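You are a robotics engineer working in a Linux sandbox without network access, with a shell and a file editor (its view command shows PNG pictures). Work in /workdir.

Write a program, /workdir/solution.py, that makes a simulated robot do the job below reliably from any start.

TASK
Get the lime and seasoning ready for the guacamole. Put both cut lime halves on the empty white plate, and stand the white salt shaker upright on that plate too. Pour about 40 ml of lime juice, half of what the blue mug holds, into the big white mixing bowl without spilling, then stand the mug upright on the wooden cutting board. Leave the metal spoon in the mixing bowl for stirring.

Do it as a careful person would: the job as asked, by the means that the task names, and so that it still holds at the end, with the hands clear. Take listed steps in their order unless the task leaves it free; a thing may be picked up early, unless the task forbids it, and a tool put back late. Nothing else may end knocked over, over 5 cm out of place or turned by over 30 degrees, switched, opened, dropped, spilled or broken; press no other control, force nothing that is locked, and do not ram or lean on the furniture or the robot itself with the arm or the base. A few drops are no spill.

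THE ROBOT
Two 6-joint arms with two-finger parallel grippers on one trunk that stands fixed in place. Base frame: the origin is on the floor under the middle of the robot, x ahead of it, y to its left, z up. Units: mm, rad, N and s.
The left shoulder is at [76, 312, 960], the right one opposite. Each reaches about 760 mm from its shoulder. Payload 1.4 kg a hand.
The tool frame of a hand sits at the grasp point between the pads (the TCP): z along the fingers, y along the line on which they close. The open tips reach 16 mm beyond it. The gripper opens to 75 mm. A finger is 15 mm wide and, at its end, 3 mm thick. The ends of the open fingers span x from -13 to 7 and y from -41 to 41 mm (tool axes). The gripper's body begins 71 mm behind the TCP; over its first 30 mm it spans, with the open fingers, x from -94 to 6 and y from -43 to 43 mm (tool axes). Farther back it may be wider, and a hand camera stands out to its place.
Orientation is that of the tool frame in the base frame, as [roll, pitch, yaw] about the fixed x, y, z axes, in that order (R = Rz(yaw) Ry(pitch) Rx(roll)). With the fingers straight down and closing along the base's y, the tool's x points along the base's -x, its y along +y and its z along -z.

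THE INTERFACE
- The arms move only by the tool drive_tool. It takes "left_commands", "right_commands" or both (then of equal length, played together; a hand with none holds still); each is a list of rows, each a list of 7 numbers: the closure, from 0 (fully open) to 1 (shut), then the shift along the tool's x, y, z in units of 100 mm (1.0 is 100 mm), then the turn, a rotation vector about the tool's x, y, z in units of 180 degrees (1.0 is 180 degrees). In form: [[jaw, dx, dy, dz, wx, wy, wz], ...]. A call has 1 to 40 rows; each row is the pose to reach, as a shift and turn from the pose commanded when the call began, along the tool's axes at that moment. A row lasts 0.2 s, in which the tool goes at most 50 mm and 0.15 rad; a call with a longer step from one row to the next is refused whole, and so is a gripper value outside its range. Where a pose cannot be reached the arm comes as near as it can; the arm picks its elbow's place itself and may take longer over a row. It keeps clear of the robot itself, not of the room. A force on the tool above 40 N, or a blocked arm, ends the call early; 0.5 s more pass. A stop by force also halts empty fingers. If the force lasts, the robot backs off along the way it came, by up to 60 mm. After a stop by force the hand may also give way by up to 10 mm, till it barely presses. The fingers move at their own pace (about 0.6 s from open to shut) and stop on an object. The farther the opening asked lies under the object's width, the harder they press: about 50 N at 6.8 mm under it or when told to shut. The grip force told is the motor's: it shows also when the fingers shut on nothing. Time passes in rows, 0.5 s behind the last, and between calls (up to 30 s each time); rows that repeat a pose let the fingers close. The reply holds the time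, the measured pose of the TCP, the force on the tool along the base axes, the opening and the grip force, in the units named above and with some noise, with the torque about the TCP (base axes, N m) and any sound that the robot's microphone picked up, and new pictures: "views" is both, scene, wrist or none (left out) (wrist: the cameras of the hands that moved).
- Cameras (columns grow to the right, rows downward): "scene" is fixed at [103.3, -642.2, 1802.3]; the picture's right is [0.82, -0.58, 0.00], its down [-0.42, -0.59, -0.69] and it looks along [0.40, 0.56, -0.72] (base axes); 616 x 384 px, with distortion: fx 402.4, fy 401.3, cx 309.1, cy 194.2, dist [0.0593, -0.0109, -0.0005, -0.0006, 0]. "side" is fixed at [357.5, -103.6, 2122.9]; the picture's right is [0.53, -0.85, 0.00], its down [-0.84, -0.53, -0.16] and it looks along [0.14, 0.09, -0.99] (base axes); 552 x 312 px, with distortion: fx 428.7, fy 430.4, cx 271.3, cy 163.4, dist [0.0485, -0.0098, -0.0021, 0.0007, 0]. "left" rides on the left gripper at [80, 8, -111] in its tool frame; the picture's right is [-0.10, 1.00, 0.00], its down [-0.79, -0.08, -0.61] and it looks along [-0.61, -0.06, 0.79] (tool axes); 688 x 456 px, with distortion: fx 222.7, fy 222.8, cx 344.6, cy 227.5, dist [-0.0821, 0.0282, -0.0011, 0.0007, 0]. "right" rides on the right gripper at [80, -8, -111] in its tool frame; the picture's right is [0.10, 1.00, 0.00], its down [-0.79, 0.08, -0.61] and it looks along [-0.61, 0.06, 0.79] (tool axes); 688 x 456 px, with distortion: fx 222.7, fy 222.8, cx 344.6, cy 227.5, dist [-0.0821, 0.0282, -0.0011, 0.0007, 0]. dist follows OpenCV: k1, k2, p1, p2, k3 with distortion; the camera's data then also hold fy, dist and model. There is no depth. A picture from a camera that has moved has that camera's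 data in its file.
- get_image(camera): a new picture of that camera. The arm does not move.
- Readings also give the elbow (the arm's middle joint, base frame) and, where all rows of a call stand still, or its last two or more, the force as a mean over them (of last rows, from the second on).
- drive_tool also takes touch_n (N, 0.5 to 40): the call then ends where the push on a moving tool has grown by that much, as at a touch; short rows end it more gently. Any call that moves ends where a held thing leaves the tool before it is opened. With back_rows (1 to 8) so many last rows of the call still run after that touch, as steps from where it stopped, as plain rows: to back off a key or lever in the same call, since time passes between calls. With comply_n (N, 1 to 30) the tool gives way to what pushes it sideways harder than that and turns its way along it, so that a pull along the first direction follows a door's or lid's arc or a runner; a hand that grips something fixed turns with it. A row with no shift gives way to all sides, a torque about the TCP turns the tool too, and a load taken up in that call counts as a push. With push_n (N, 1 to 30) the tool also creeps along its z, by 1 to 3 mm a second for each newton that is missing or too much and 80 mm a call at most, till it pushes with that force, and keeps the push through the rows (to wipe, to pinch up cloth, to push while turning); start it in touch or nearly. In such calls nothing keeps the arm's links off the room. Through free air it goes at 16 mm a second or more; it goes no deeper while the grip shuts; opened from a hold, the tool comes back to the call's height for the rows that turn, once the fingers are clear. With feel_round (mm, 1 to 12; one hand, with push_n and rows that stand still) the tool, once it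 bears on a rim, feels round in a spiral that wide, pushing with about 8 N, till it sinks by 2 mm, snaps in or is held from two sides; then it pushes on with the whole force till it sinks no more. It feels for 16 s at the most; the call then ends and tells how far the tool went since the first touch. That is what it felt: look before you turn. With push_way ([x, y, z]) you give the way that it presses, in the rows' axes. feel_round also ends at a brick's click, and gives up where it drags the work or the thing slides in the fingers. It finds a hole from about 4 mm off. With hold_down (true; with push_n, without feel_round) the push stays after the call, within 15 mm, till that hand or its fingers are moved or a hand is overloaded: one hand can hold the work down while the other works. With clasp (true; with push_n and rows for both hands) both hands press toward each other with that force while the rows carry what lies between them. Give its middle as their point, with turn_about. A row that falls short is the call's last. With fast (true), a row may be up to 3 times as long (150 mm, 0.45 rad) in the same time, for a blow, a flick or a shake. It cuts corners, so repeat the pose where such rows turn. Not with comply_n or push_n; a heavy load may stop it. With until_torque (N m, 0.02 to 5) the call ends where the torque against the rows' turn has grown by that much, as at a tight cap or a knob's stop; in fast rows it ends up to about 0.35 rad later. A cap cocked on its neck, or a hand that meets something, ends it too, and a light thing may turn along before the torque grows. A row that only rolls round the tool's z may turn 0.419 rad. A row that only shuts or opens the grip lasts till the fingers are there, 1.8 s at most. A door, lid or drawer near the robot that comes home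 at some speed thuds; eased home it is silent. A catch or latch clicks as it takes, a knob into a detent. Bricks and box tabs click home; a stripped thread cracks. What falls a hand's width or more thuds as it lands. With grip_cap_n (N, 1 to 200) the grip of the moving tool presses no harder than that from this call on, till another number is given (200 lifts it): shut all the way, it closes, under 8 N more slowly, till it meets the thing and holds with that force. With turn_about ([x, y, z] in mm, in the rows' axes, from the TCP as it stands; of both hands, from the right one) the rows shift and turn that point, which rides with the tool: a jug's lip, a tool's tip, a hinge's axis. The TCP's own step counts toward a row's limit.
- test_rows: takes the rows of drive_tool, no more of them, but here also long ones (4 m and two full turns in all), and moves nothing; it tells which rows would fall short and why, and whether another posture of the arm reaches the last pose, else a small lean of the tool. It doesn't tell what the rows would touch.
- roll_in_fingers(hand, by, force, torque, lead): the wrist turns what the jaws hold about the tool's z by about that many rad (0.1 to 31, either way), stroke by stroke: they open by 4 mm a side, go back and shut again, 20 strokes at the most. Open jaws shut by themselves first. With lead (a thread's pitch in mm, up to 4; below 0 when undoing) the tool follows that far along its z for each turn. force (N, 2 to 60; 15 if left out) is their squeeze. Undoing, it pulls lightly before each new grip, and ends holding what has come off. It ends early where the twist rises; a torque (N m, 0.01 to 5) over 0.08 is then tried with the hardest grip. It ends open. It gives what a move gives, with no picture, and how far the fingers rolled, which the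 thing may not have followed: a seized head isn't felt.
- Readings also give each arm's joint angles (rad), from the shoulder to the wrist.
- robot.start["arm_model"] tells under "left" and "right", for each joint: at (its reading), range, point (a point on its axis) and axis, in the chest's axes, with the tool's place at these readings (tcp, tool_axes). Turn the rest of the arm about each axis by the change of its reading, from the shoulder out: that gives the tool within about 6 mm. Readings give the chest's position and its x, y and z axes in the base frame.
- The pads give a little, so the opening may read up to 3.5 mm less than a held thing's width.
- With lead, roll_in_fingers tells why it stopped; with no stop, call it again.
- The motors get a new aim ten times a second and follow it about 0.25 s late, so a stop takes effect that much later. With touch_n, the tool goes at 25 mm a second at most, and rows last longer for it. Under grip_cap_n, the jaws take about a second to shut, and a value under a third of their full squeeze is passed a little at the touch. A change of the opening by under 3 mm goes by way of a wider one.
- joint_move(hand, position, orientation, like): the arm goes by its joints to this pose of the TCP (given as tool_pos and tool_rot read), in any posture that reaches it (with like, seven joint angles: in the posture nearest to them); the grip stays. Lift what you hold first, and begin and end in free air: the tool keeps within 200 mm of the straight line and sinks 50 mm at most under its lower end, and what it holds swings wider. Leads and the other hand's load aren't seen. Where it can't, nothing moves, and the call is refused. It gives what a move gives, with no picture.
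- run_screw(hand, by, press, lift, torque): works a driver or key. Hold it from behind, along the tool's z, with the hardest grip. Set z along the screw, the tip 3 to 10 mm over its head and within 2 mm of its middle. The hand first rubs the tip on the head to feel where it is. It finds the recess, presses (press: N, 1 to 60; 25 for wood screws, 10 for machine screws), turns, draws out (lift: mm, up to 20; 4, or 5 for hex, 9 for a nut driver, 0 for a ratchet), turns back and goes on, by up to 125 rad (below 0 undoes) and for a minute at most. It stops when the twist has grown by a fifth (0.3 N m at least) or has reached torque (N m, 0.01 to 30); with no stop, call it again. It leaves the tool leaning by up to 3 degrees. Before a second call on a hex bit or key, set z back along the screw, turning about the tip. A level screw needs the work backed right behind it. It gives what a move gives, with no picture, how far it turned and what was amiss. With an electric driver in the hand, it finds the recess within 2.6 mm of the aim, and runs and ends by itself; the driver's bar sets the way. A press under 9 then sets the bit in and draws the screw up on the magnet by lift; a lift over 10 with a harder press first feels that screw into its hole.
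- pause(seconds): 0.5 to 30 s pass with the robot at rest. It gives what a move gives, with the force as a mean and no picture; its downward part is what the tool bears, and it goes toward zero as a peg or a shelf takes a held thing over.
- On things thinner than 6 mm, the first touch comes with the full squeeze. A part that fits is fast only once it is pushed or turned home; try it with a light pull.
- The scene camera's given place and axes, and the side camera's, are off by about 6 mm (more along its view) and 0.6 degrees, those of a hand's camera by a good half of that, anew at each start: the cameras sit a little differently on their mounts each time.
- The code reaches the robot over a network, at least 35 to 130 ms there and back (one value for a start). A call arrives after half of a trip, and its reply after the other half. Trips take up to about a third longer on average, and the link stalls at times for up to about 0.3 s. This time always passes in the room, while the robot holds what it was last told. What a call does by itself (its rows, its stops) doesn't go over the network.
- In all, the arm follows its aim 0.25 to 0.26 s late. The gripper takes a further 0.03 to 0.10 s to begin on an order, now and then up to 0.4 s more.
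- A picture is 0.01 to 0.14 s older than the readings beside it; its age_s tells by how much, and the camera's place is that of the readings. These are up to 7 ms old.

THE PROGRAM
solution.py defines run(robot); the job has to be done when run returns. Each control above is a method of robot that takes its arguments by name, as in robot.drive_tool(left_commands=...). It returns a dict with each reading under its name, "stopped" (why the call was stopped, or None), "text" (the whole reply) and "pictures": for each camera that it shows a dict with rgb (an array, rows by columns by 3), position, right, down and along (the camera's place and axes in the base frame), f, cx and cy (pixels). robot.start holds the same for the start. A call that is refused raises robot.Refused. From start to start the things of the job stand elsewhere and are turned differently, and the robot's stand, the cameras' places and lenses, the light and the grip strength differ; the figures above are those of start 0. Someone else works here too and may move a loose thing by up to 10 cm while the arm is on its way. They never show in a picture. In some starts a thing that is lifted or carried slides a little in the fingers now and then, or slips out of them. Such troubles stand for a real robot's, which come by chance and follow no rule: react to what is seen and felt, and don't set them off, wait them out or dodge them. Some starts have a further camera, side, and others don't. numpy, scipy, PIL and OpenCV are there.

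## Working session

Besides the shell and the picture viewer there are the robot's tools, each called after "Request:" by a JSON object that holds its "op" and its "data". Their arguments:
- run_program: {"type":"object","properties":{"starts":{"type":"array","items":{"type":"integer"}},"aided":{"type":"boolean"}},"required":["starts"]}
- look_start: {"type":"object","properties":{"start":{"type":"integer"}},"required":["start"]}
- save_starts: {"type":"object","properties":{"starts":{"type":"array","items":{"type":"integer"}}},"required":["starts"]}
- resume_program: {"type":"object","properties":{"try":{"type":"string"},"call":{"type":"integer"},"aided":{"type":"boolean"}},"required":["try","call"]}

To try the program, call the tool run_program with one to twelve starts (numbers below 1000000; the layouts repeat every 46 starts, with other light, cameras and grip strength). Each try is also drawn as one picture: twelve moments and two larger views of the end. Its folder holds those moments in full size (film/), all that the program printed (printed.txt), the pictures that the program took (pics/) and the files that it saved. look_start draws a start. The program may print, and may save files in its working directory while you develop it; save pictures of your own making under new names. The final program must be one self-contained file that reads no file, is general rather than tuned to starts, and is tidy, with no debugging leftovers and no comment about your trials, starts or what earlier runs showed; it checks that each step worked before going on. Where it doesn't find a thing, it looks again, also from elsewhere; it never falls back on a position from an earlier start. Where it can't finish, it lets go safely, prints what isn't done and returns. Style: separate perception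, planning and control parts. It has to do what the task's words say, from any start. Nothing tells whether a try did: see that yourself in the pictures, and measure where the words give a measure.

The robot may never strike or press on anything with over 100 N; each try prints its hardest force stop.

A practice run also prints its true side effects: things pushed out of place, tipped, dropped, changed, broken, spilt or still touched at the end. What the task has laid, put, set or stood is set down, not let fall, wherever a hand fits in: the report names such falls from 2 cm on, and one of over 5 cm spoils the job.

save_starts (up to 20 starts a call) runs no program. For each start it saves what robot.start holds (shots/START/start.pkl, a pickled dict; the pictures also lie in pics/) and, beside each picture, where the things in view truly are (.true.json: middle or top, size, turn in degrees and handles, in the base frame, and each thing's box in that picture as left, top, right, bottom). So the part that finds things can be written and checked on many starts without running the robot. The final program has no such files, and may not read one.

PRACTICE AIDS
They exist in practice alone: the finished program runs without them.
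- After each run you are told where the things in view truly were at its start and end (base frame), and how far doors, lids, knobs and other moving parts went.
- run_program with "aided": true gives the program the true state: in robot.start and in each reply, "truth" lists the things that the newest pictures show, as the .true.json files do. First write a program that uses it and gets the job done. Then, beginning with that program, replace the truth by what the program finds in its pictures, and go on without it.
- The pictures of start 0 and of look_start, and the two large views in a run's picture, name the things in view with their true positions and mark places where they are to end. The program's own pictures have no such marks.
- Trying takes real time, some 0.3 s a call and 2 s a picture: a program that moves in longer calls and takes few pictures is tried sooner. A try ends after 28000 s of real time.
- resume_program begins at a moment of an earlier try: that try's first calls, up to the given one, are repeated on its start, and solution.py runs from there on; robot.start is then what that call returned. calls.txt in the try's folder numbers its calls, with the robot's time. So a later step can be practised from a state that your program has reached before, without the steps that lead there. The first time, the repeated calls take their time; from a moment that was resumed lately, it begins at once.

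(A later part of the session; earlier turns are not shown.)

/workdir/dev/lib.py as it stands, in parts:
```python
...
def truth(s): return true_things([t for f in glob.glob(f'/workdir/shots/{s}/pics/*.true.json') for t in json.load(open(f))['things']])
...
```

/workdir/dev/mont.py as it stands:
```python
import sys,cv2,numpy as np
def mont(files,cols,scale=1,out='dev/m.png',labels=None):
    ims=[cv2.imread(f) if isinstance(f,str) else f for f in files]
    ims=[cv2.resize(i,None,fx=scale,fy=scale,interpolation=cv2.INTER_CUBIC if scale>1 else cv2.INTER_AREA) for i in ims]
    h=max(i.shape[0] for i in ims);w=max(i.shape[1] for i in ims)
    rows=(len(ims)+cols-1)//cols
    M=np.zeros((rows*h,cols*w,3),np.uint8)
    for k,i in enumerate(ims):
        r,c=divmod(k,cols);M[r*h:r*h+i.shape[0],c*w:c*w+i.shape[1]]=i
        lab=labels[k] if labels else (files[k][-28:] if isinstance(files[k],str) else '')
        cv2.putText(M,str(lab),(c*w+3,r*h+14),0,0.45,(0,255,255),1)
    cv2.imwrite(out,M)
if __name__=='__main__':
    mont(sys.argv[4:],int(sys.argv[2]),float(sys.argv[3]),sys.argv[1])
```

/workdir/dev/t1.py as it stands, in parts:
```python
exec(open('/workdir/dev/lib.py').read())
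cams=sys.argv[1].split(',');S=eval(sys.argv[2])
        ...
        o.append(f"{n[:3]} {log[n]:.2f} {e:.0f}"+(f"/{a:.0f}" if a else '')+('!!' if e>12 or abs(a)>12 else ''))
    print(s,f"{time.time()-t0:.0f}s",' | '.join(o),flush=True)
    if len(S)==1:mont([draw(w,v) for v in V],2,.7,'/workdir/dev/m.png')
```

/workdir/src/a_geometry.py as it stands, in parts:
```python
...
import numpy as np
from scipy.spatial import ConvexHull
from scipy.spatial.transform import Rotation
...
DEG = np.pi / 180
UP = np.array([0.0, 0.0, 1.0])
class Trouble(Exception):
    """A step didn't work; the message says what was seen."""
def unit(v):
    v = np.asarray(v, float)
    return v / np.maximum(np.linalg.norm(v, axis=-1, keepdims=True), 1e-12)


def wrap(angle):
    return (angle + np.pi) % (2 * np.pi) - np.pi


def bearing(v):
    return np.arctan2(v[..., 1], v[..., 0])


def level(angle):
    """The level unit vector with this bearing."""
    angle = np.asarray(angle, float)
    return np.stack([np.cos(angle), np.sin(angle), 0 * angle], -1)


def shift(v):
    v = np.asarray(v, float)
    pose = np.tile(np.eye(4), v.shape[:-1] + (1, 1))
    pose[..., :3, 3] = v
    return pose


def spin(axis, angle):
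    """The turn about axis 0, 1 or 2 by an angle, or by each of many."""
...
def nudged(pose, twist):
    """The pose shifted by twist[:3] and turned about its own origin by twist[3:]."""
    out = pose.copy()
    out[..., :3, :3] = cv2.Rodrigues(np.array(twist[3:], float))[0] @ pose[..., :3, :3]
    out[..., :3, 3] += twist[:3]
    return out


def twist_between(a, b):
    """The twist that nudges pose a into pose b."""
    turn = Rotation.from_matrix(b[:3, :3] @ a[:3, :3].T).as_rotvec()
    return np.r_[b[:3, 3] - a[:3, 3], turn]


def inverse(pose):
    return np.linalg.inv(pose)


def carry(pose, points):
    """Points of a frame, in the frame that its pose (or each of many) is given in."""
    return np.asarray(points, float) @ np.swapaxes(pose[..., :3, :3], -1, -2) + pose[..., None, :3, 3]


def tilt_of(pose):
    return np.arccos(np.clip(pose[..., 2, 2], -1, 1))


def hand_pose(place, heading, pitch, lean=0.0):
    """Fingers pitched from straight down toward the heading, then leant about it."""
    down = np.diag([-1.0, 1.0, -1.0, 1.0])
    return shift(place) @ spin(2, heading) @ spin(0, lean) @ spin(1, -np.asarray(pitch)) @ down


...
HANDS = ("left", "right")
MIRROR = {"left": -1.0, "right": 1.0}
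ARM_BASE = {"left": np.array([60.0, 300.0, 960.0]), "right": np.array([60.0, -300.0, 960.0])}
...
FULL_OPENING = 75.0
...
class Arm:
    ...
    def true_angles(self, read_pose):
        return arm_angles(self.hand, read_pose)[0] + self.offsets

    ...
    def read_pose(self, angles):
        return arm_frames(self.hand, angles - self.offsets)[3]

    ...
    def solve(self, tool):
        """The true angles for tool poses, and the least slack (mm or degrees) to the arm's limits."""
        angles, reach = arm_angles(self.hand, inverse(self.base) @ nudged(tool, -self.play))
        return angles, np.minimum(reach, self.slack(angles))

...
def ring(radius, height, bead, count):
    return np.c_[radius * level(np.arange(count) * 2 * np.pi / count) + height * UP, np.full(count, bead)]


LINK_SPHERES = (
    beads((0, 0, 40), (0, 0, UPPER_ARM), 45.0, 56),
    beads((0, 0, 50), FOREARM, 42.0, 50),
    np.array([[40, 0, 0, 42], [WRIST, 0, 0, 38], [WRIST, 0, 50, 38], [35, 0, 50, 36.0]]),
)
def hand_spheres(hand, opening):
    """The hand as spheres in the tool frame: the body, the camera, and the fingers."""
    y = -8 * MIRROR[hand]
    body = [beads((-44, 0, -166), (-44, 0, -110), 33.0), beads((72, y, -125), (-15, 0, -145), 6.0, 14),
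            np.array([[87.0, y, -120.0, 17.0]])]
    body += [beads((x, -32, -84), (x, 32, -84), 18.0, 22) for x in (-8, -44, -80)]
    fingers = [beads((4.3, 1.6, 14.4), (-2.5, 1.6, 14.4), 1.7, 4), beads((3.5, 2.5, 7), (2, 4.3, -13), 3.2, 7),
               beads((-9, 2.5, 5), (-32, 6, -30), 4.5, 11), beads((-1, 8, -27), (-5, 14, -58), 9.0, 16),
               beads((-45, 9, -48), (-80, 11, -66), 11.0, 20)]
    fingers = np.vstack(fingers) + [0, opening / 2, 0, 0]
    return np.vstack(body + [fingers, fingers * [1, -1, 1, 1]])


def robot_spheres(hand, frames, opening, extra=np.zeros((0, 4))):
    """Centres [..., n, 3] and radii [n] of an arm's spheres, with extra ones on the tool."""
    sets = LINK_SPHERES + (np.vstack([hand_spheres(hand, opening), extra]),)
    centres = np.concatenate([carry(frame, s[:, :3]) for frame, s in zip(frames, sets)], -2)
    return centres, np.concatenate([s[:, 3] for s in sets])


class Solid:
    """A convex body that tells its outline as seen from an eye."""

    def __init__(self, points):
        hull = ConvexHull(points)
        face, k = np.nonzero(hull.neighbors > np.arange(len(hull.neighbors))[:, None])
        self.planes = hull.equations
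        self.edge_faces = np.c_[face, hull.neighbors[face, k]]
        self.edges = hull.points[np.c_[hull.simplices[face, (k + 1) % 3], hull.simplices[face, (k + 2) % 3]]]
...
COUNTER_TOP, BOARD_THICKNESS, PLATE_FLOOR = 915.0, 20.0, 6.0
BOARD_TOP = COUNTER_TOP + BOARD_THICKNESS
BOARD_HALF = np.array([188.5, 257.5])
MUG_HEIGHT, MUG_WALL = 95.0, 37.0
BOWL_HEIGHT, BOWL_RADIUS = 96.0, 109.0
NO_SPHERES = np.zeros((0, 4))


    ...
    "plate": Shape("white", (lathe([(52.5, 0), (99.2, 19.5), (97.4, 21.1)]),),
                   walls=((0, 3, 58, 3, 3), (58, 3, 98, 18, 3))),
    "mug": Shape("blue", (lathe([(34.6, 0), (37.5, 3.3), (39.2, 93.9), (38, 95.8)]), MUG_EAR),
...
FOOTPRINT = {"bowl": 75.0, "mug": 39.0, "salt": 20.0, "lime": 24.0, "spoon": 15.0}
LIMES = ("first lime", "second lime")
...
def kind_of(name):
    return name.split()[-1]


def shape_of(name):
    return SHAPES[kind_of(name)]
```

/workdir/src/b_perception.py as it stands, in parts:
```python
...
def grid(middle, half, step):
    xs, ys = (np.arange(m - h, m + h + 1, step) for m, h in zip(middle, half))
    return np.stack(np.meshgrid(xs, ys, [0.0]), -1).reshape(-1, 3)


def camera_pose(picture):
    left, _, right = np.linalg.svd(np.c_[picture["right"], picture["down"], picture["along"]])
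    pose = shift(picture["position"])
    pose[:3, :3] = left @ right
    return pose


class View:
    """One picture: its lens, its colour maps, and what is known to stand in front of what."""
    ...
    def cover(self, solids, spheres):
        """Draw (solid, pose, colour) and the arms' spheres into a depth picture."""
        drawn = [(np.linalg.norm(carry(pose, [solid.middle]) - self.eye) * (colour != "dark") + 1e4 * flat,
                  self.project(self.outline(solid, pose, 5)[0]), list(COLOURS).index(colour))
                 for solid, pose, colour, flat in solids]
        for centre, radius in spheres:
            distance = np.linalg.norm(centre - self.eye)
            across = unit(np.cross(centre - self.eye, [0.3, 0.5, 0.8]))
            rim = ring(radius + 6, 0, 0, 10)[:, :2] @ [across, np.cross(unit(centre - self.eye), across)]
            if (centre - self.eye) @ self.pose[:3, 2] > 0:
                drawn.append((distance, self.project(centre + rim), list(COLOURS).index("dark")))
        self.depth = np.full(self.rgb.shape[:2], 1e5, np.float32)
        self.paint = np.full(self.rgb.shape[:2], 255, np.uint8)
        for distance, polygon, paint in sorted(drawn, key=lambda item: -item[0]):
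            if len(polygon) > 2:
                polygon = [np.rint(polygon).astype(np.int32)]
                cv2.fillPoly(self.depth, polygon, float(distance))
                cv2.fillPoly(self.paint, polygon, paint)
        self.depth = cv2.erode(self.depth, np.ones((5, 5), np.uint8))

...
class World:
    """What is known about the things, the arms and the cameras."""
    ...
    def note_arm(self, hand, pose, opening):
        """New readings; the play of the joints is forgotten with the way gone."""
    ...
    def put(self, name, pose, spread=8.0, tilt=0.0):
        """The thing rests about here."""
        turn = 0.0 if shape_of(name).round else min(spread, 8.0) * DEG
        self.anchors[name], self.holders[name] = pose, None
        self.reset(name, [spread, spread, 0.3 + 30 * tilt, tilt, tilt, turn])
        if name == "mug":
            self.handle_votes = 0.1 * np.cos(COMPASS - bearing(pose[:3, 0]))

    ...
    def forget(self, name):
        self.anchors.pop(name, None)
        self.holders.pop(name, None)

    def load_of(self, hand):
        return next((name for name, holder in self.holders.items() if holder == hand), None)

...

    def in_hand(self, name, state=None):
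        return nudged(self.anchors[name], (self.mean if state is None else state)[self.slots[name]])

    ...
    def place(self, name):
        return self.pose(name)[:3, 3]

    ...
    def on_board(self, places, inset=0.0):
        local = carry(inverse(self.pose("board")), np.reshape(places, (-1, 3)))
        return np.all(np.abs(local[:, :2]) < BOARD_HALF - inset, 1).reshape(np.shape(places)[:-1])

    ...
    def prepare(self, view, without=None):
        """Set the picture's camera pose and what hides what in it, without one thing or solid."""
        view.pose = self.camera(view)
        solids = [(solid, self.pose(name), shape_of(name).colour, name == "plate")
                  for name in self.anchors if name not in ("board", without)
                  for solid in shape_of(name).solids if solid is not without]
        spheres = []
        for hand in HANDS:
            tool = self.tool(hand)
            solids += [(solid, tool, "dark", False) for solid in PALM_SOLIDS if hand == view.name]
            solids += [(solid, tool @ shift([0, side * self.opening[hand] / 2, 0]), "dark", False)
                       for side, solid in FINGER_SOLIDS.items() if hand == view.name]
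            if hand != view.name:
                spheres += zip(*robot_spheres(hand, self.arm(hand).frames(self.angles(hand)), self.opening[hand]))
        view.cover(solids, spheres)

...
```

```bash
cd /workdir; python3 - <<'E'
s=open('/workdir/src/a_geometry.py').read()
s=s.replace("walls=((0, 3, 58, 3, 3), (58, 3, 98, 18, 3))),","walls=((62, 4.5, 98, 18, 3),)),")
s=s.replace('''    """The hand as spheres in the tool frame: the body, the camera, and the fingers."""''','''    """The hand as spheres in the tool frame: those of body and camera, and those of the fingers."""''')
s=s.replace("    return np.vstack(body + [fingers, fingers * [1, -1, 1, 1]])","    return np.vstack(body), np.vstack([fingers, fingers * [1, -1, 1, 1]])")
a=s.index('def robot_spheres');b=s.index('class Solid')
s=s[:a]+'''def placed(pose, spheres):
    """Spheres of a frame, carried to its pose (or each of many)."""
    centres = carry(pose, spheres[:, :3])
    return np.concatenate([centres, np.broadcast_to(spheres[:, 3:], centres.shape[:-1] + (1,))], -1)


def arm_spheres(hand, frames, opening):
    """An arm at these frames as spheres: those of links, body and camera, and those of the fingers."""
    body, fingers = hand_spheres(hand, opening)
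    parts = [placed(frame, spheres) for frame, spheres in zip(frames, LINK_SPHERES + (body,))]
    return np.concatenate(parts, -2), placed(frames[3], fingers)


'''+s[b:]
s=s.replace("NO_SPHERES = np.zeros((0, 4))\n","")
open('/workdir/src/a_geometry.py','w').write(s)
s=open('/workdir/src/b_perception.py').read()
s=s.replace("spheres += zip(*robot_spheres(hand, self.arm(hand).frames(self.angles(hand)), self.opening[hand]))","spheres += list(self.spheres(hand))")
s=s.replace("        for centre, radius in spheres:\n","        for centre, radius in ((sphere[:3], sphere[3]) for sphere in spheres):\n")
s=s.replace('''    def in_hand(self, name''','''    def spheres(self, hand):
        return np.vstack(arm_spheres(hand, self.arm(hand).frames(self.angles(hand)), self.opening[hand]))

    def in_hand(self, name''',1) if False else s.replace('''    def in_hand(self, name, state=None):''','''    def spheres(self, hand):
        return np.vstack(arm_spheres(hand, self.arm(hand).frames(self.angles(hand)), self.opening[hand]))

    def in_hand(self, name, state=None):''')
open('/workdir/src/b_perception.py','w').write(s)
E
cat > src/c_planning.py <<'E'


# ======================================================================================
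# PLANNING: many candidate poses are rated by reach and clearance; ways go by joint angles
# ======================================================================================

ROOMY = 45.0  # a gap that is as good as any larger one
TRAVEL_GAP = 22.0
HOVER = 65.0  # how far before a grasp or a setting down the straight way begins
PARKED = {hand: hand_pose((270, -380 * MIRROR[hand], 1150), 0.0, 35 * DEG) for hand in HANDS}


@dataclass
class Grip:
    opening: float  # on the way to the thing
    release: float  # on the way from it
    force: float
    widths: tuple  # the openings that a good hold may read


GRIPS = {"lime": Grip(74, 62, 14, (38, 54)), "salt": Grip(72, 60, 25, (33, 44)),
         "mug": Grip(24, 22, 60, (0.8, 12)), "spoon": Grip(32, 24, 20, (0.8, 15))}


class Room:
    """What an arm has to keep clear of."""

    def __init__(self, world, hand, without=()):
        names = [name for name in world.anchors if name not in without and world.holders[name] != hand]
        self.to_board = inverse(world.pose("board"))
        self.walls = [(inverse(world.pose(name)), shape_of(name).walls) for name in names if shape_of(name).walls]
        self.balls = [placed(world.pose(name), shape_of(name).knobs) for name in names
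                      if shape_of(name).knobs is not None]
        self.balls += [world.spheres(other) + [0, 0, 0, 15] for other in HANDS if other != hand]

    def ground_gap(self, spheres):
        """The least gap to counter and board."""
        beyond = np.abs(carry(self.to_board, spheres[..., :3]) - UP * BOARD_THICKNESS / 2)
        beyond -= np.r_[BOARD_HALF, BOARD_THICKNESS / 2]
        board = np.linalg.norm(np.maximum(beyond, 0), axis=-1) + np.minimum(beyond.max(-1), 0)
        return (np.minimum(board, spheres[..., 2] - COUNTER_TOP) - spheres[..., 3]).min(-1)

    def thing_gap(self, spheres):
        """The least gap to the things, to the other arm and to whatever stands behind the board."""
        centres, radii = spheres[..., :3].reshape(-1, 3), spheres[..., 3].ravel()
        gap = np.minimum(ROOMY + radii, BOARD_HALF[0] + 25 - carry(self.to_board, centres)[:, 0])
        for to_thing, walls in self.walls:
            local = carry(to_thing, centres)
            near = np.flatnonzero(np.linalg.norm(local, axis=1) < 150 + ROOMY + radii)
            section = np.c_[np.hypot(local[near, 0], local[near, 1]), local[near, 2]]
            for r0, z0, r1, z1, thickness in walls:
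                start, run = np.array([r0, z0]), np.array([r1 - r0, z1 - z0])
                nearest = start + np.clip((section - start) @ run / (run @ run), 0, 1)[:, None] * run
                gap[near] = np.minimum(gap[near], np.linalg.norm(section - nearest, axis=1) - thickness)
        for balls in self.balls:
            low, high = (balls[:, :3] - balls[:, 3:]).min(0), (balls[:, :3] + balls[:, 3:]).max(0)
            near = np.flatnonzero(np.linalg.norm(centres - np.clip(centres, low, high), axis=1) < ROOMY + radii)
            gap[near] = np.minimum(gap[near], (cdist(centres[near], balls[:, :3]) - balls[:, 3]).min(1))
        return (gap - radii).reshape(spheres.shape[:-1]).min(-1)

    def gap(self, spheres):
        return np.minimum(self.ground_gap(spheres), self.thing_gap(spheres))


def worry(margin, scale=5.0):
    """The cost of a small margin; endless where none is left."""
    return np.where(margin > 0, np.exp(-np.maximum(margin, 0) / scale), np.inf)


def backed_off(tool, distance):
    """Tool poses drawn back along the fingers and upward."""
    return shift(distance * unit(0.6 * UP - tool[..., :3, 2])) @ tool


def headings_for(hand, place, span=70, step=7):
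    return bearing(place - ARM_BASE[hand]) + np.arange(-span, span + 1, step) * DEG


def turned_to(poses, in_hand, headings):
    """Each pose of a held thing, turned about the vertical till the hand has each of the headings."""
    across = (poses @ inverse(in_hand))[..., :3, 1]
    turns = headings - (bearing(across) - np.pi / 2)[:, None]
    feet = shift(poses[:, None, :3, 3])
    return (feet @ spin(2, turns) @ inverse(feet) @ poses[:, None]).reshape(-1, 4, 4)


class Planner:
    """Plans for one arm in the room as it is known now."""

    def __init__(self, world, hand, without=()):
        self.world, self.hand, self.arm = world, hand, world.arm(hand)
        self.room = Room(world, hand, without)

    def cost(self, tools, opening):
        """How near tool poses are to the arm's limits and to bumping into something."""
        angles, slack = self.arm.solve(tools)
        cost = worry(slack - 0.5)
        able = np.isfinite(cost)
        if able.any():
            body, fingers = arm_spheres(self.hand, self.arm.frames(angles[able]), opening)
            cost[able] += (2 * worry(self.room.gap(body)) + worry(self.room.thing_gap(fingers), 4.0)
                           + 0.1 * ((angles[able, 4] - np.pi / 2) ** 2 + 0.3 * angles[able, 5] ** 2))
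        return cost

    def visit_cost(self, tools, opening):
        """The cost of coming to tool poses along the straight way."""
        cost = self.cost(tools, opening)
        for distance in (12, 25, 45, HOVER):
            able = np.isfinite(cost)
            cost[able] += 0.15 * self.cost(backed_off(tools[able], distance), opening)
        return cost

    def setting(self, name, in_hand, poses, costs):
        """The best of these poses for a held thing, turned as suits the arm, and its cost."""
        headings = headings_for(self.hand, poses[0, :3, 3], 60, 10)
        poses, costs = turned_to(poses, in_hand, headings), np.repeat(costs, len(headings))
        costs = costs + self.visit_cost(poses @ inverse(in_hand), GRIPS[kind_of(name)].release)
        able = np.isfinite(costs)
        if able.any():
            costs[able] += worry(self.room.thing_gap(placed(poses[able], shape_of(name).spheres)) + 2, 8.0)
        return poses[costs.argmin()], costs.min()

    def line(self, start, goal):
        """Joint angles along the straight way between two tool poses."""
        twist = twist_between(start, goal)
        count = 1 + int(max(np.linalg.norm(twist[:3]) / 4, np.linalg.norm(twist[3:]) / DEG))
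        angles, slack = self.arm.solve(np.array([nudged(start, twist * k) for k in np.linspace(0, 1, count + 1)]))
        if slack[-1] < -4:
            raise Trouble("the place is out of reach")
        return angles

    def raised(self, angles, height):
        """A posture with the tool so much higher, drawn toward the robot as far as that needs."""
        tool = self.arm.frames(angles)[3]
        inward = level(bearing(ARM_BASE[self.hand] - tool[:3, 3]))
        across = np.cross(inward, UP)
        options = [nudged(tool, np.r_[height * UP + back * inward, -across * rise * DEG])
                   for back, rise in itertools.product((0, 20, 45, 80, 130), (0, 10, 20))]
        found, slack = self.arm.solve(np.array(options))
        return found[np.argmax(np.minimum(slack, 3))]

    def detours(self, start, goal):
        heights = (0, 30, 60, 100, 150, 200)
        outs, ins = ([end] + [self.raised(end, height) for height in heights[1:]] for end in (start, goal))
        for i, j in sorted(itertools.product(range(len(heights)), repeat=2), key=lambda ij: sum(ij) + max(ij)):
            yield [start, outs[i], ins[j], goal]
        parked = self.arm.solve(PARKED[self.hand])[0]
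        for i, j in itertools.product((1, 3, 5), repeat=2):
            yield [start, outs[i], np.r_[outs[i][0], parked[1:]], np.r_[ins[j][0], parked[1:]], ins[j], goal]

    def route(self, goal, opening):
        """Joint angles from where the arm is to a tool pose, clear of everything and no higher than needed."""
        start, (goal, slack) = self.world.angles(self.hand), self.arm.solve(goal)
        if slack < -4:
            raise Trouble("the place is out of reach")
        load = self.world.load_of(self.hand)
        best, best_lack = None, np.inf
        for stops in self.detours(start, goal):
            path = np.vstack([np.linspace(a, b, 2 + int(np.abs(b - a).max() / 0.02)) for a, b in zip(stops, stops[1:])])
            frames = self.arm.frames(path)
            parts = list(arm_spheres(self.hand, frames, opening))
            if load:
                poses = frames[3] @ self.world.in_hand(load)
                parts.append(placed(poses, shape_of(load).spheres))
                if load == "mug" and tilt_of(poses).max() > max(25 * DEG, tilt_of(poses[[0, -1]]).max() + DEG):
                    continue
            way = np.r_[0, np.cumsum(np.linalg.norm(np.diff(frames[3][:, :3, 3], axis=0), axis=1))]
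            gaps = np.array([self.room.gap(spheres) for spheres in parts])
            wanted = np.minimum(np.minimum(gaps[:, :1] + 0.2 * way, gaps[:, -1:] + 0.2 * (way[-1] - way)), TRAVEL_GAP)
            lack = (wanted - gaps).max()
            if lack < best_lack:
                best, best_lack = path, lack
            if lack < 2:
                break
        if best_lack > TRAVEL_GAP / 2:
            raise Trouble("there is no free way")
        return best


def grasp_families(name, pose, hand):
    """Lists of tool poses; those of one list leave the thing in the hand in much the same way."""
    kind, foot = kind_of(name), pose[:3, 3]
    headings = headings_for(hand, foot)
    if kind == "lime":
        return [(hand_pose(foot + 22 * UP, headings, pitch * DEG), 0.0) for pitch in (20, 28, 35, 41, 46, 50, 53)]
    if kind == "salt":
        return [(hand_pose(foot + height * UP, headings, pitch * DEG) @ shift([3, 0, -depth]), cost)
                for height, depth, cost in ((68, 0, 0.0), (79, 4, 0.1), (84, 10, 0.5))
                for pitch in (40, 50, 58, 65, 71, 76, 80, 83)]
    if kind == "mug":
        return [(hand_pose(foot + (MUG_HEIGHT - 11) * UP + side * MUG_WALL * level(part + np.pi / 2), part, pitch * DEG)
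                 @ shift([2, 0, -2]), 0.0)
                for side in (-1, 1) for pitch in (25, 35, 45, 55, 62) for part in np.array_split(headings, 3)]
    raise ValueError(kind)


def plan_grasp(world, name, goal, hands=HANDS):
    """The hand and the tool pose that are best for taking the thing and for the goal after that.

    goal(planner, in_hand) tells the cost of what is to be done with the thing so held.
    """
    pose, best = world.pose(name), (np.inf, None, None)
    for hand in hands:
        taker, carrier = Planner(world, hand), Planner(world, hand, without=[name])
        options = []
        for tools, extra in grasp_families(name, pose, hand):
            costs = taker.visit_cost(tools, GRIPS[kind_of(name)].opening) + extra
            options.append((costs.min(), tools[costs.argmin()]))
        for cost, tool in sorted(options, key=lambda option: option[0]):
            if cost < best[0]:
                best = min(best, (cost + goal(carrier, inverse(tool) @ pose), hand, tool), key=lambda b: b[0])
    return best


def plate_spots(world, name):
    """Upright poses on the plate that leave room for the other things, and their costs."""
    middle = world.place("plate") + PLATE_FLOOR * UP
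    there = [world.place(other) for other in LIMES if other != name and on_plate(world, other)]
    if name == "salt":
        spots = middle + np.vstack([[0, 0, 0], ring(15, 0, 0, 8)[:, :3], ring(28, 0, 0, 16)[:, :3]])
        return shift(spots), np.zeros(len(spots))
    spots = middle + ring(43, 0, 0, 20)[:, :3]
    costs = -0.001 * (spots - middle)[:, 0] + 0.05
    for other in there:
        costs += ((np.linalg.norm((spots - other)[:, :2], axis=1) - 70) / 20) ** 2
    return shift(spots), costs


def on_plate(world, name):
    if name not in world.anchors or world.holders[name]:
        return False
    return np.linalg.norm((world.place(name) - world.place("plate"))[:2]) < (42 if name == "salt" else 68)


def board_spots(world, name, near, step=30):
    """Upright poses on the board, well away from its edges and from the other things, and their costs."""
    spots = grid(world.place("board"), BOARD_HALF, step) + BOARD_TOP * UP
    spots = np.vstack([[near[0], near[1], BOARD_TOP], spots])
    spots = spots[world.on_board(spots, FOOTPRINT[kind_of(name)] + 20)]
    for other in world.anchors:
        if other not in (name, "board", "plate"):
            reach = BOWL_RADIUS if other == "bowl" else FOOTPRINT[kind_of(other)]
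            spots = spots[np.linalg.norm((spots - world.place(other))[:, :2], axis=1) > reach + FOOTPRINT[kind_of(name)] + 15]
    costs = np.linalg.norm((spots - near)[:, :2], axis=1) / 400
    order = np.argsort(costs)[:30]
    return shift(spots[order]), costs[order]
E
sed -i 's/^from scipy.spatial import ConvexHull/from scipy.spatial import ConvexHull\nfrom scipy.spatial.distance import cdist/' src/a_geometry.py
cat > src/d_control.py <<'E'


# ======================================================================================
# CONTROL: ways become rows for the robot; what the soft joints fall short is made up for
# ======================================================================================

JOINT_FRICTION = np.array([0.12, 0.35, 0.1, 0.3, 0.2, 0.2]) * DEG
MOST_TRIM = 2.0 * DEG


class Stopped(Trouble):
    """The robot ended a move early."""


class Body:
    """Moves the arms and the fingers, and keeps the world's readings fresh."""

    def __init__(self, robot, world):
        self.robot, self.world = robot, world
        self.note(robot.start)
        self.aim = dict(world.read)
        self.trim = {hand: np.zeros(6) for hand in HANDS}
        self.closure = {hand: 0.0 for hand in HANDS}
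        self.cameras = [name for name in ("scene", "side") if name in robot.start["pictures"]]
        for hand in HANDS:
            world.mounts[hand] = inverse(world.read[hand]) @ camera_pose(robot.start["pictures"][hand])

    def note(self, reply):
        self.reply = reply
        for hand in HANDS:
            if hand + "_tool_pos" in reply:
                pose = shift(reply[hand + "_tool_pos"])
                pose[:3, :3] = Rotation.from_euler("xyz", reply[hand + "_tool_rot"]).as_matrix()
                self.world.note_arm(hand, pose, reply[hand + "_width"])

    def picture(self, camera):
        view = View(camera, self.robot.get_image(camera=camera)["pictures"][camera])
        if camera in HANDS:
            self.world.note_arm(camera, view.given @ inverse(self.world.mounts[camera]), self.world.opening[camera])
        return view

    def wait(self, seconds):
        self.note(self.robot.pause(seconds=seconds))

    def send(self, hand, poses, **options):
        """Drive through poses, as the robot reads them, one for each row."""
        for first in range(0, len(poses), 40):
            steps = inverse(self.aim[hand]) @ poses[first:first + 40]
            turns = Rotation.from_matrix(steps[:, :3, :3]).as_rotvec()
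            rows = np.c_[np.full(len(steps), self.closure[hand]), steps[:, :3, 3] / 100, turns / np.pi]
            try:
                self.note(self.robot.drive_tool(**{hand + "_commands": rows.tolist()}, **options))
            except self.robot.Refused as refusal:
                raise Trouble(f"the robot refused a move: {refusal}") from refusal
            self.aim[hand] = self.aim[hand] @ steps[-1]
            if self.reply["stopped"]:
                self.aim[hand], self.trim[hand] = self.world.read[hand], np.zeros(6)
                raise Stopped(str(self.reply["stopped"]))

    def glide(self, hand, poses, pace, **options):
        """Drive along poses at so many mm a row, easing in and out."""
        poses = np.concatenate([[self.aim[hand]], poses])
        twists = np.array([twist_between(a, b) for a, b in zip(poses, poses[1:])])
        sizes = np.maximum(np.linalg.norm(twists[:, :3], axis=1), 300 * np.linalg.norm(twists[:, 3:], axis=1)) + 1e-6
        way = np.r_[0, np.cumsum(sizes)]
        count = int(way[-1] / pace) + 2
        speeds = np.minimum(np.minimum(np.arange(count) + 1, count - np.arange(count)), 2)
        stations = np.cumsum(speeds) / speeds.sum() * way[-1]
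        index = np.clip(np.searchsorted(way, stations) - 1, 0, len(twists) - 1)
        rows = [nudged(poses[i], twists[i] * (station - way[i]) / sizes[i]) for i, station in zip(index, stations)]
        self.send(hand, np.array(rows + rows[-1:]), **options)

    def follow(self, hand, path, pace, keep_trim=False):
        """Drive along a way of true joint angles."""
        arm = self.world.arm(hand)
        if not keep_trim:
            self.trim[hand] = JOINT_FRICTION * np.sign(path[-1] - path[max(0, len(path) - 4)])
        fading = np.linspace(1, 0, len(path))[:, None]
        lead = arm.true_angles(self.aim[hand]) - path[0]
        self.glide(hand, arm.read_pose(path + fading * lead + (1 - fading) * self.trim[hand]), pace)

    def settle(self, hand, goal, tolerance=1.2, tries=3):
        """Aim beyond a tool pose till the readings are there; tell the mm that are left."""
        arm = self.world.arm(hand)
        angles = arm.solve(goal)[0]
        for attempt in range(tries + 1):
            miss = twist_between(self.world.tool(hand), goal)
            if attempt == tries or np.linalg.norm(miss[:3]) + 40 * np.linalg.norm(miss[3:]) < tolerance + 0.4:
                break
            lead = arm.true_angles(self.aim[hand]) - self.world.angles(hand)
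            self.trim[hand] = np.clip(lead, -MOST_TRIM, MOST_TRIM)
            self.glide(hand, arm.read_pose(angles + self.trim[hand])[None], 8)
        return np.linalg.norm(miss[:3])

    def open(self, hand, opening):
        self.closure[hand] = 1 - opening / FULL_OPENING
        self.send(hand, np.array([self.aim[hand]] * 2))

    def squeeze(self, hand, force):
        """Shut the fingers with this force; tell their opening."""
        self.closure[hand] = 1.0
        self.send(hand, np.array([self.aim[hand]] * 3), grip_cap_n=force)
        return self.world.opening[hand]
E
cat > dev/t2.py <<'E'
exec(open('/workdir/dev/lib.py').read())
def truth_world(s):
    w=World()
    for h in HANDS:w.note_arm(h,PARKED[h],75.)
    for n,p in truth(s).items():w.put(n,p,1.)
    return w
def desc(h,t):
    if t is None:return '-'
    z=t[:3,2];return f"{h[0]} p{np.arccos(-z[2])/DEG:.0f} h{wrap(bearing(z)-bearing(t[:3,3]-ARM_BASE[h]))/DEG:.0f}"
if __name__=='__main__':
  for s in eval(sys.argv[1]):
    w=truth_world(s);o=[];t0=time.time()
    for n in (*LIMES,'salt'):
        spots=plate_spots(w,n)
        c,h,t=plan_grasp(w,n,lambda pl,ih:pl.setting(n,ih,*spots)[1])
        if h:
            ih=inverse(t)@w.pose(n);p,c2=Planner(w,h,[n]).setting(n,ih,*spots);w.put(n,p,1.)
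            o.append(f"{n[:3]} {c:.2f} {desc(h,t)} > {c2:.2f} {desc(h,p@inverse(ih))}")
        else:
            c,h,t=plan_grasp(w,n,lambda pl,ih:0);o.append(f"{n[:3]} NONE pick {c:.2f} {desc(h,t)}");w.forget(n)
    c,h,t=plan_grasp(w,'mug',lambda pl,ih:0);o.append(f"mug {c:.2f} {desc(h,t)}")
    print(s,f"{time.time()-t0:.0f}s",' | '.join(o),flush=True)
E
export OMP_NUM_THREADS=1 OPENBLAS_NUM_THREADS=1; (python3 dev/t2.py "range(0,46,2)" > /tmp/a.txt &  python3 dev/t2.py "range(1,46,2)" > /tmp/b.txt; wait); sort -n /tmp/a.txt /tmp/b.txt
```

```text
0 3s fir 0.55 r p46 h0 > 0.46 r p46 h12 | sec 1.25 r p46 h0 > 1.15 r p46 h-16 | sal 0.41 r p71 h0 > 0.19 r p71 h-2 | mug 0.25 r p35 h3
1 3s fir 0.54 r p46 h-7 > 0.45 r p46 h0 | sec 1.16 r p46 h0 > 1.06 r p46 h-37 | sal 0.46 r p71 h0 > 0.20 r p71 h-3 | mug 0.25 l p35 h-3
2 3s fir 0.55 r p46 h0 > 0.46 r p46 h12 | sec 1.26 r p46 h0 > 1.16 r p46 h-16 | sal 0.51 r p71 h0 > 0.20 r p71 h-2 | mug 0.25 l p35 h-3
3 4s fir 0.55 r p46 h0 > 0.46 r p46 h1 | sec 1.35 r p46 h0 > 1.25 r p46 h17 | sal 1.00 r p76 h0 > 0.23 r p76 h3 | mug 0.25 r p35 h-3
4 2s fir 1.09 r p53 h-7 > 0.57 r p53 h10 | sec NONE pick 0.56 l p53 h0 | sal NONE pick inf - | mug 0.25 l p35 h3
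5 3s fir 0.54 r p46 h0 > 0.45 r p46 h11 | sec 1.42 r p50 h0 > 1.25 r p50 h-6 | sal 0.26 r p65 h0 > 0.19 r p65 h8 | mug 0.49 r p45 h-3
6 3s fir 0.54 r p46 h0 > 0.45 r p46 h11 | sec 1.42 r p50 h0 > 1.25 r p50 h-6 | sal 0.22 r p58 h0 > 0.18 r p58 h-2 | mug 0.30 r p35 h-10
7 2s fir 0.55 r p46 h0 > 0.46 r p46 h12 | sec 1.41 r p50 h0 > 1.23 r p50 h-6 | sal 1.03 r p71 h7 > 0.20 r p71 h-3 | mug 0.25 l p35 h-3
8 2s fir 0.55 r p46 h0 > 0.46 r p46 h1 | sec 1.08 r p41 h0 > 0.99 r p41 h38 | sal 1.06 r p76 h0 > 0.23 r p76 h3 | mug 0.28 r p35 h-10
9 4s fir 0.55 r p46 h0 > 0.46 r p46 h12 | sec 1.12 r p46 h0 > 1.03 r p46 h-26 | sal 0.24 r p65 h7 > 0.19 r p65 h-3 | mug 0.25 l p35 h-3
10 3s fir 0.54 r p46 h0 > 0.45 r p46 h-10 | sec 1.04 r p41 h0 > 0.94 r p41 h28 | sal 0.33 r p65 h0 > 0.18 r p65 h3 | mug 0.28 l p35 h-10
11 1s fir 0.55 r p46 h0 > 0.46 r p46 h-10 | sec 1.53 r p50 h0 > 1.34 r p50 h4 | sal NONE pick inf - | mug 0.26 l p35 h-10
12 3s fir 0.56 r p46 h0 > 0.47 r p46 h1 | sec 1.21 r p46 h0 > 1.11 r p46 h28 | sal 0.50 r p71 h0 > 0.19 r p71 h3 | mug 0.28 r p35 h-10
13 3s fir 0.54 r p46 h0 > 0.45 r p46 h11 | sec 1.42 r p50 h0 > 1.25 r p50 h-6 | sal 0.26 r p65 h0 > 0.18 r p65 h8 | mug 0.49 l p45 h-3
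14 4s fir 0.54 r p46 h0 > 0.45 r p46 h1 | sec 1.01 r p41 h0 > 0.92 r p41 h38 | sal 0.21 r p58 h0 > 0.17 r p58 h3 | mug 0.37 r p35 h-10
15 3s fir 0.57 r p46 h-7 > 0.47 r p46 h-12 | sec 1.09 r p50 h0 > 0.91 r p50 h54 | sal 1.56 r p76 h14 > 0.24 r p76 h-2 | mug 0.24 l p35 h2
16 4s fir 0.55 r p46 h0 > 0.46 r p46 h1 | sec 1.36 r p46 h0 > 1.26 r p46 h17 | sal 0.25 r p65 h14 > 0.19 r p65 h3 | mug 0.25 l p35 h3
17 4s fir 0.55 r p46 h0 > 0.46 r p46 h12 | sec 1.11 r p41 h0 > 1.02 r p41 h-16 | sal 0.23 r p58 h0 > 0.18 r p58 h-3 | mug 0.49 r p45 h3
18 3s fir 0.63 l p50 h28 > 0.49 l p50 h13 | sec 2.35 l p53 h7 > 1.83 l p53 h18 | sal 0.28 l p65 h0 > 0.21 l p65 h2 | mug 0.24 l p35 h-1
19 4s fir 0.55 r p46 h0 > 0.47 r p46 h12 | sec 1.03 r p41 h0 > 0.94 r p41 h-26 | sal 0.22 r p58 h0 > 0.18 r p58 h7 | mug 0.49 l p45 h-3
20 2s fir 0.54 r p46 h0 > 0.46 r p46 h1 | sec 1.50 r p50 h0 > 1.32 r p50 h7 | sal 0.39 r p71 h0 > 0.18 r p71 h2 | mug 0.49 r p45 h-3
21 3s fir 0.55 r p46 h0 > 0.47 r p46 h12 | sec 1.41 r p50 h0 > 1.23 r p50 h-23 | sal 1.39 r p76 h14 > 0.24 r p76 h2 | mug 0.25 l p35 h-3
22 4s fir 0.58 l p50 h7 > 0.48 l p50 h2 | sec 4.12 l p53 h0 > 3.60 l p53 h-14 | sal 0.34 l p65 h0 > 0.27 l p65 h-2 | mug 0.24 l p35 h2
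23 4s fir 0.54 r p46 h-7 > 0.45 r p46 h-0 | sec 0.98 r p41 h0 > 0.89 r p41 h46 | sal 0.22 r p58 h0 > 0.18 r p58 h-7 | mug 0.24 l p35 h2
24 3s fir 0.55 r p46 h-7 > 0.46 r p46 h0 | sec 1.17 r p46 h0 > 1.07 r p46 h-37 | sal 1.24 r p76 h7 > 0.25 r p76 h-3 | mug 0.24 l p35 h-2
25 3s fir 0.56 r p46 h0 > 0.47 r p46 h12 | sec 1.12 r p46 h0 > 1.02 r p46 h-26 | sal 0.42 r p71 h0 > 0.20 r p71 h-3 | mug 0.25 r p35 h-3
26 6s fir 0.53 l p46 h0 > 0.45 l p46 h-9 | sec 1.15 l p46 h0 > 1.05 l p46 h29 | sal 0.21 l p58 h0 > 0.17 l p58 h2 | mug 0.24 l p35 h1
27 3s fir 0.62 l p50 h7 > 0.52 l p50 h3 | sec 4.17 l p53 h0 > 3.65 l p53 h19 | sal 0.35 l p65 h14 > 0.26 l p65 h2 | mug 0.24 l p35 h2
28 4s fir 0.55 r p46 h0 > 0.46 r p46 h1 | sec 1.25 r p46 h0 > 1.15 r p46 h28 | sal 0.61 r p71 h28 > 0.19 r p71 h-7 | mug 0.25 r p35 h3
29 3s fir 0.56 r p46 h0 > 0.47 r p46 h12 | sec 1.18 r p46 h0 > 1.08 r p46 h-26 | sal 0.55 r p65 h35 > 0.19 r p65 h7 | mug 0.49 r p45 h-3
30 4s fir 0.56 r p46 h0 > 0.47 r p46 h1 | sec 0.89 r p41 h0 > 0.80 r p41 h48 | sal 1.01 r p76 h0 > 0.23 r p76 h3 | mug 0.25 l p35 h3
31 5s fir 0.54 r p46 h0 > 0.45 r p46 h12 | sec 1.39 r p50 h0 > 1.21 r p50 h-6 | sal 0.21 r p58 h0 > 0.18 r p58 h7 | mug 0.25 l p35 h3
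32 3s fir 0.55 r p46 h0 > 0.46 r p46 h-10 | sec 1.91 r p53 h-28 > 1.29 r p53 h14 | sal 0.23 r p58 h0 > 0.20 r p58 h-2 | mug 0.50 l p45 h3
33 3s fir 0.56 r p46 h0 > 0.47 r p46 h1 | sec 1.25 r p46 h0 > 1.16 r p46 h28 | sal 3.36 r p80 h0 > 0.68 r p80 h3 | mug 0.29 r p35 h10
34 2s fir 0.54 r p46 h-7 > 0.45 r p46 h0 | sec 1.40 r p50 h0 > 1.23 r p50 h-16 | sal 0.27 r p65 h0 > 0.19 r p65 h-2 | mug 0.25 l p35 h3
35 2s fir 0.95 r p53 h-14 > 0.57 r p53 h-1 | sec NONE pick 0.14 l p46 h28 | sal 0.46 l p71 h14 > 0.20 l p71 h8 | mug 0.25 l p35 h-3
36 3s fir 0.55 l p46 h0 > 0.46 l p46 h3 | sec 1.38 l p46 h0 > 1.28 l p46 h19 | sal 0.45 l p71 h14 > 0.21 l p71 h2 | mug 0.24 l p35 h-2
37 3s fir 0.55 r p46 h-7 > 0.45 r p46 h10 | sec 1.46 r p50 h0 > 1.21 r p50 h-7 | sal 0.80 r p71 h0 > 0.19 r p71 h-3 | mug 0.24 l p35 h-3
38 3s fir 0.54 r p46 h0 > 0.45 r p46 h11 | sec 1.42 r p50 h0 > 1.25 r p50 h-6 | sal 1.98 r p76 h7 > 0.24 r p76 h-2 | mug 0.30 l p35 h10
39 6s fir 0.55 r p46 h-7 > 0.46 r p46 h0 | sec 1.99 r p50 h-42 > 1.11 r p50 h54 | sal 0.21 r p58 h0 > 0.17 r p58 h-2 | mug 0.25 l p35 h3
40 5s fir 0.55 r p46 h-7 > 0.45 r p46 h10 | sec 0.89 r p41 h0 > 0.80 r p41 h-38 | sal 0.26 r p58 h21 > 0.18 r p58 h7 | mug 0.24 l p35 h-1
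41 4s fir 0.56 r p46 h-7 > 0.47 r p46 h-11 | sec 1.06 r p41 h0 > 0.90 r p41 h28 | sal 0.26 r p65 h0 > 0.18 r p65 h3 | mug 0.25 l p35 h3
42 3s fir 0.56 r p46 h0 > 0.47 r p46 h1 | sec 1.43 r p50 h0 > 1.25 r p50 h-15 | sal 0.56 r p71 h28 > 0.20 r p71 h-12 | mug 0.25 l p35 h-3
43 3s fir 0.56 r p46 h-7 > 0.46 r p46 h-12 | sec 1.12 r p50 h0 > 0.93 r p50 h54 | sal 0.76 l p71 h21 > 0.33 l p71 h8 | mug 0.24 l p35 h2
44 3s fir 0.54 r p46 h0 > 0.45 r p46 h12 | sec 1.31 r p50 h0 > 1.13 r p50 h-33 | sal 0.27 r p65 h0 > 0.19 r p65 h2 | mug 0.25 l p35 h3
45 3s fir 0.55 r p46 h0 > 0.46 r p46 h12 | sec 1.11 r p41 h0 > 1.02 r p41 h-26 | sal 0.36 r p65 h0 > 0.19 r p65 h-3 | mug 0.49 l p45 h-3
```

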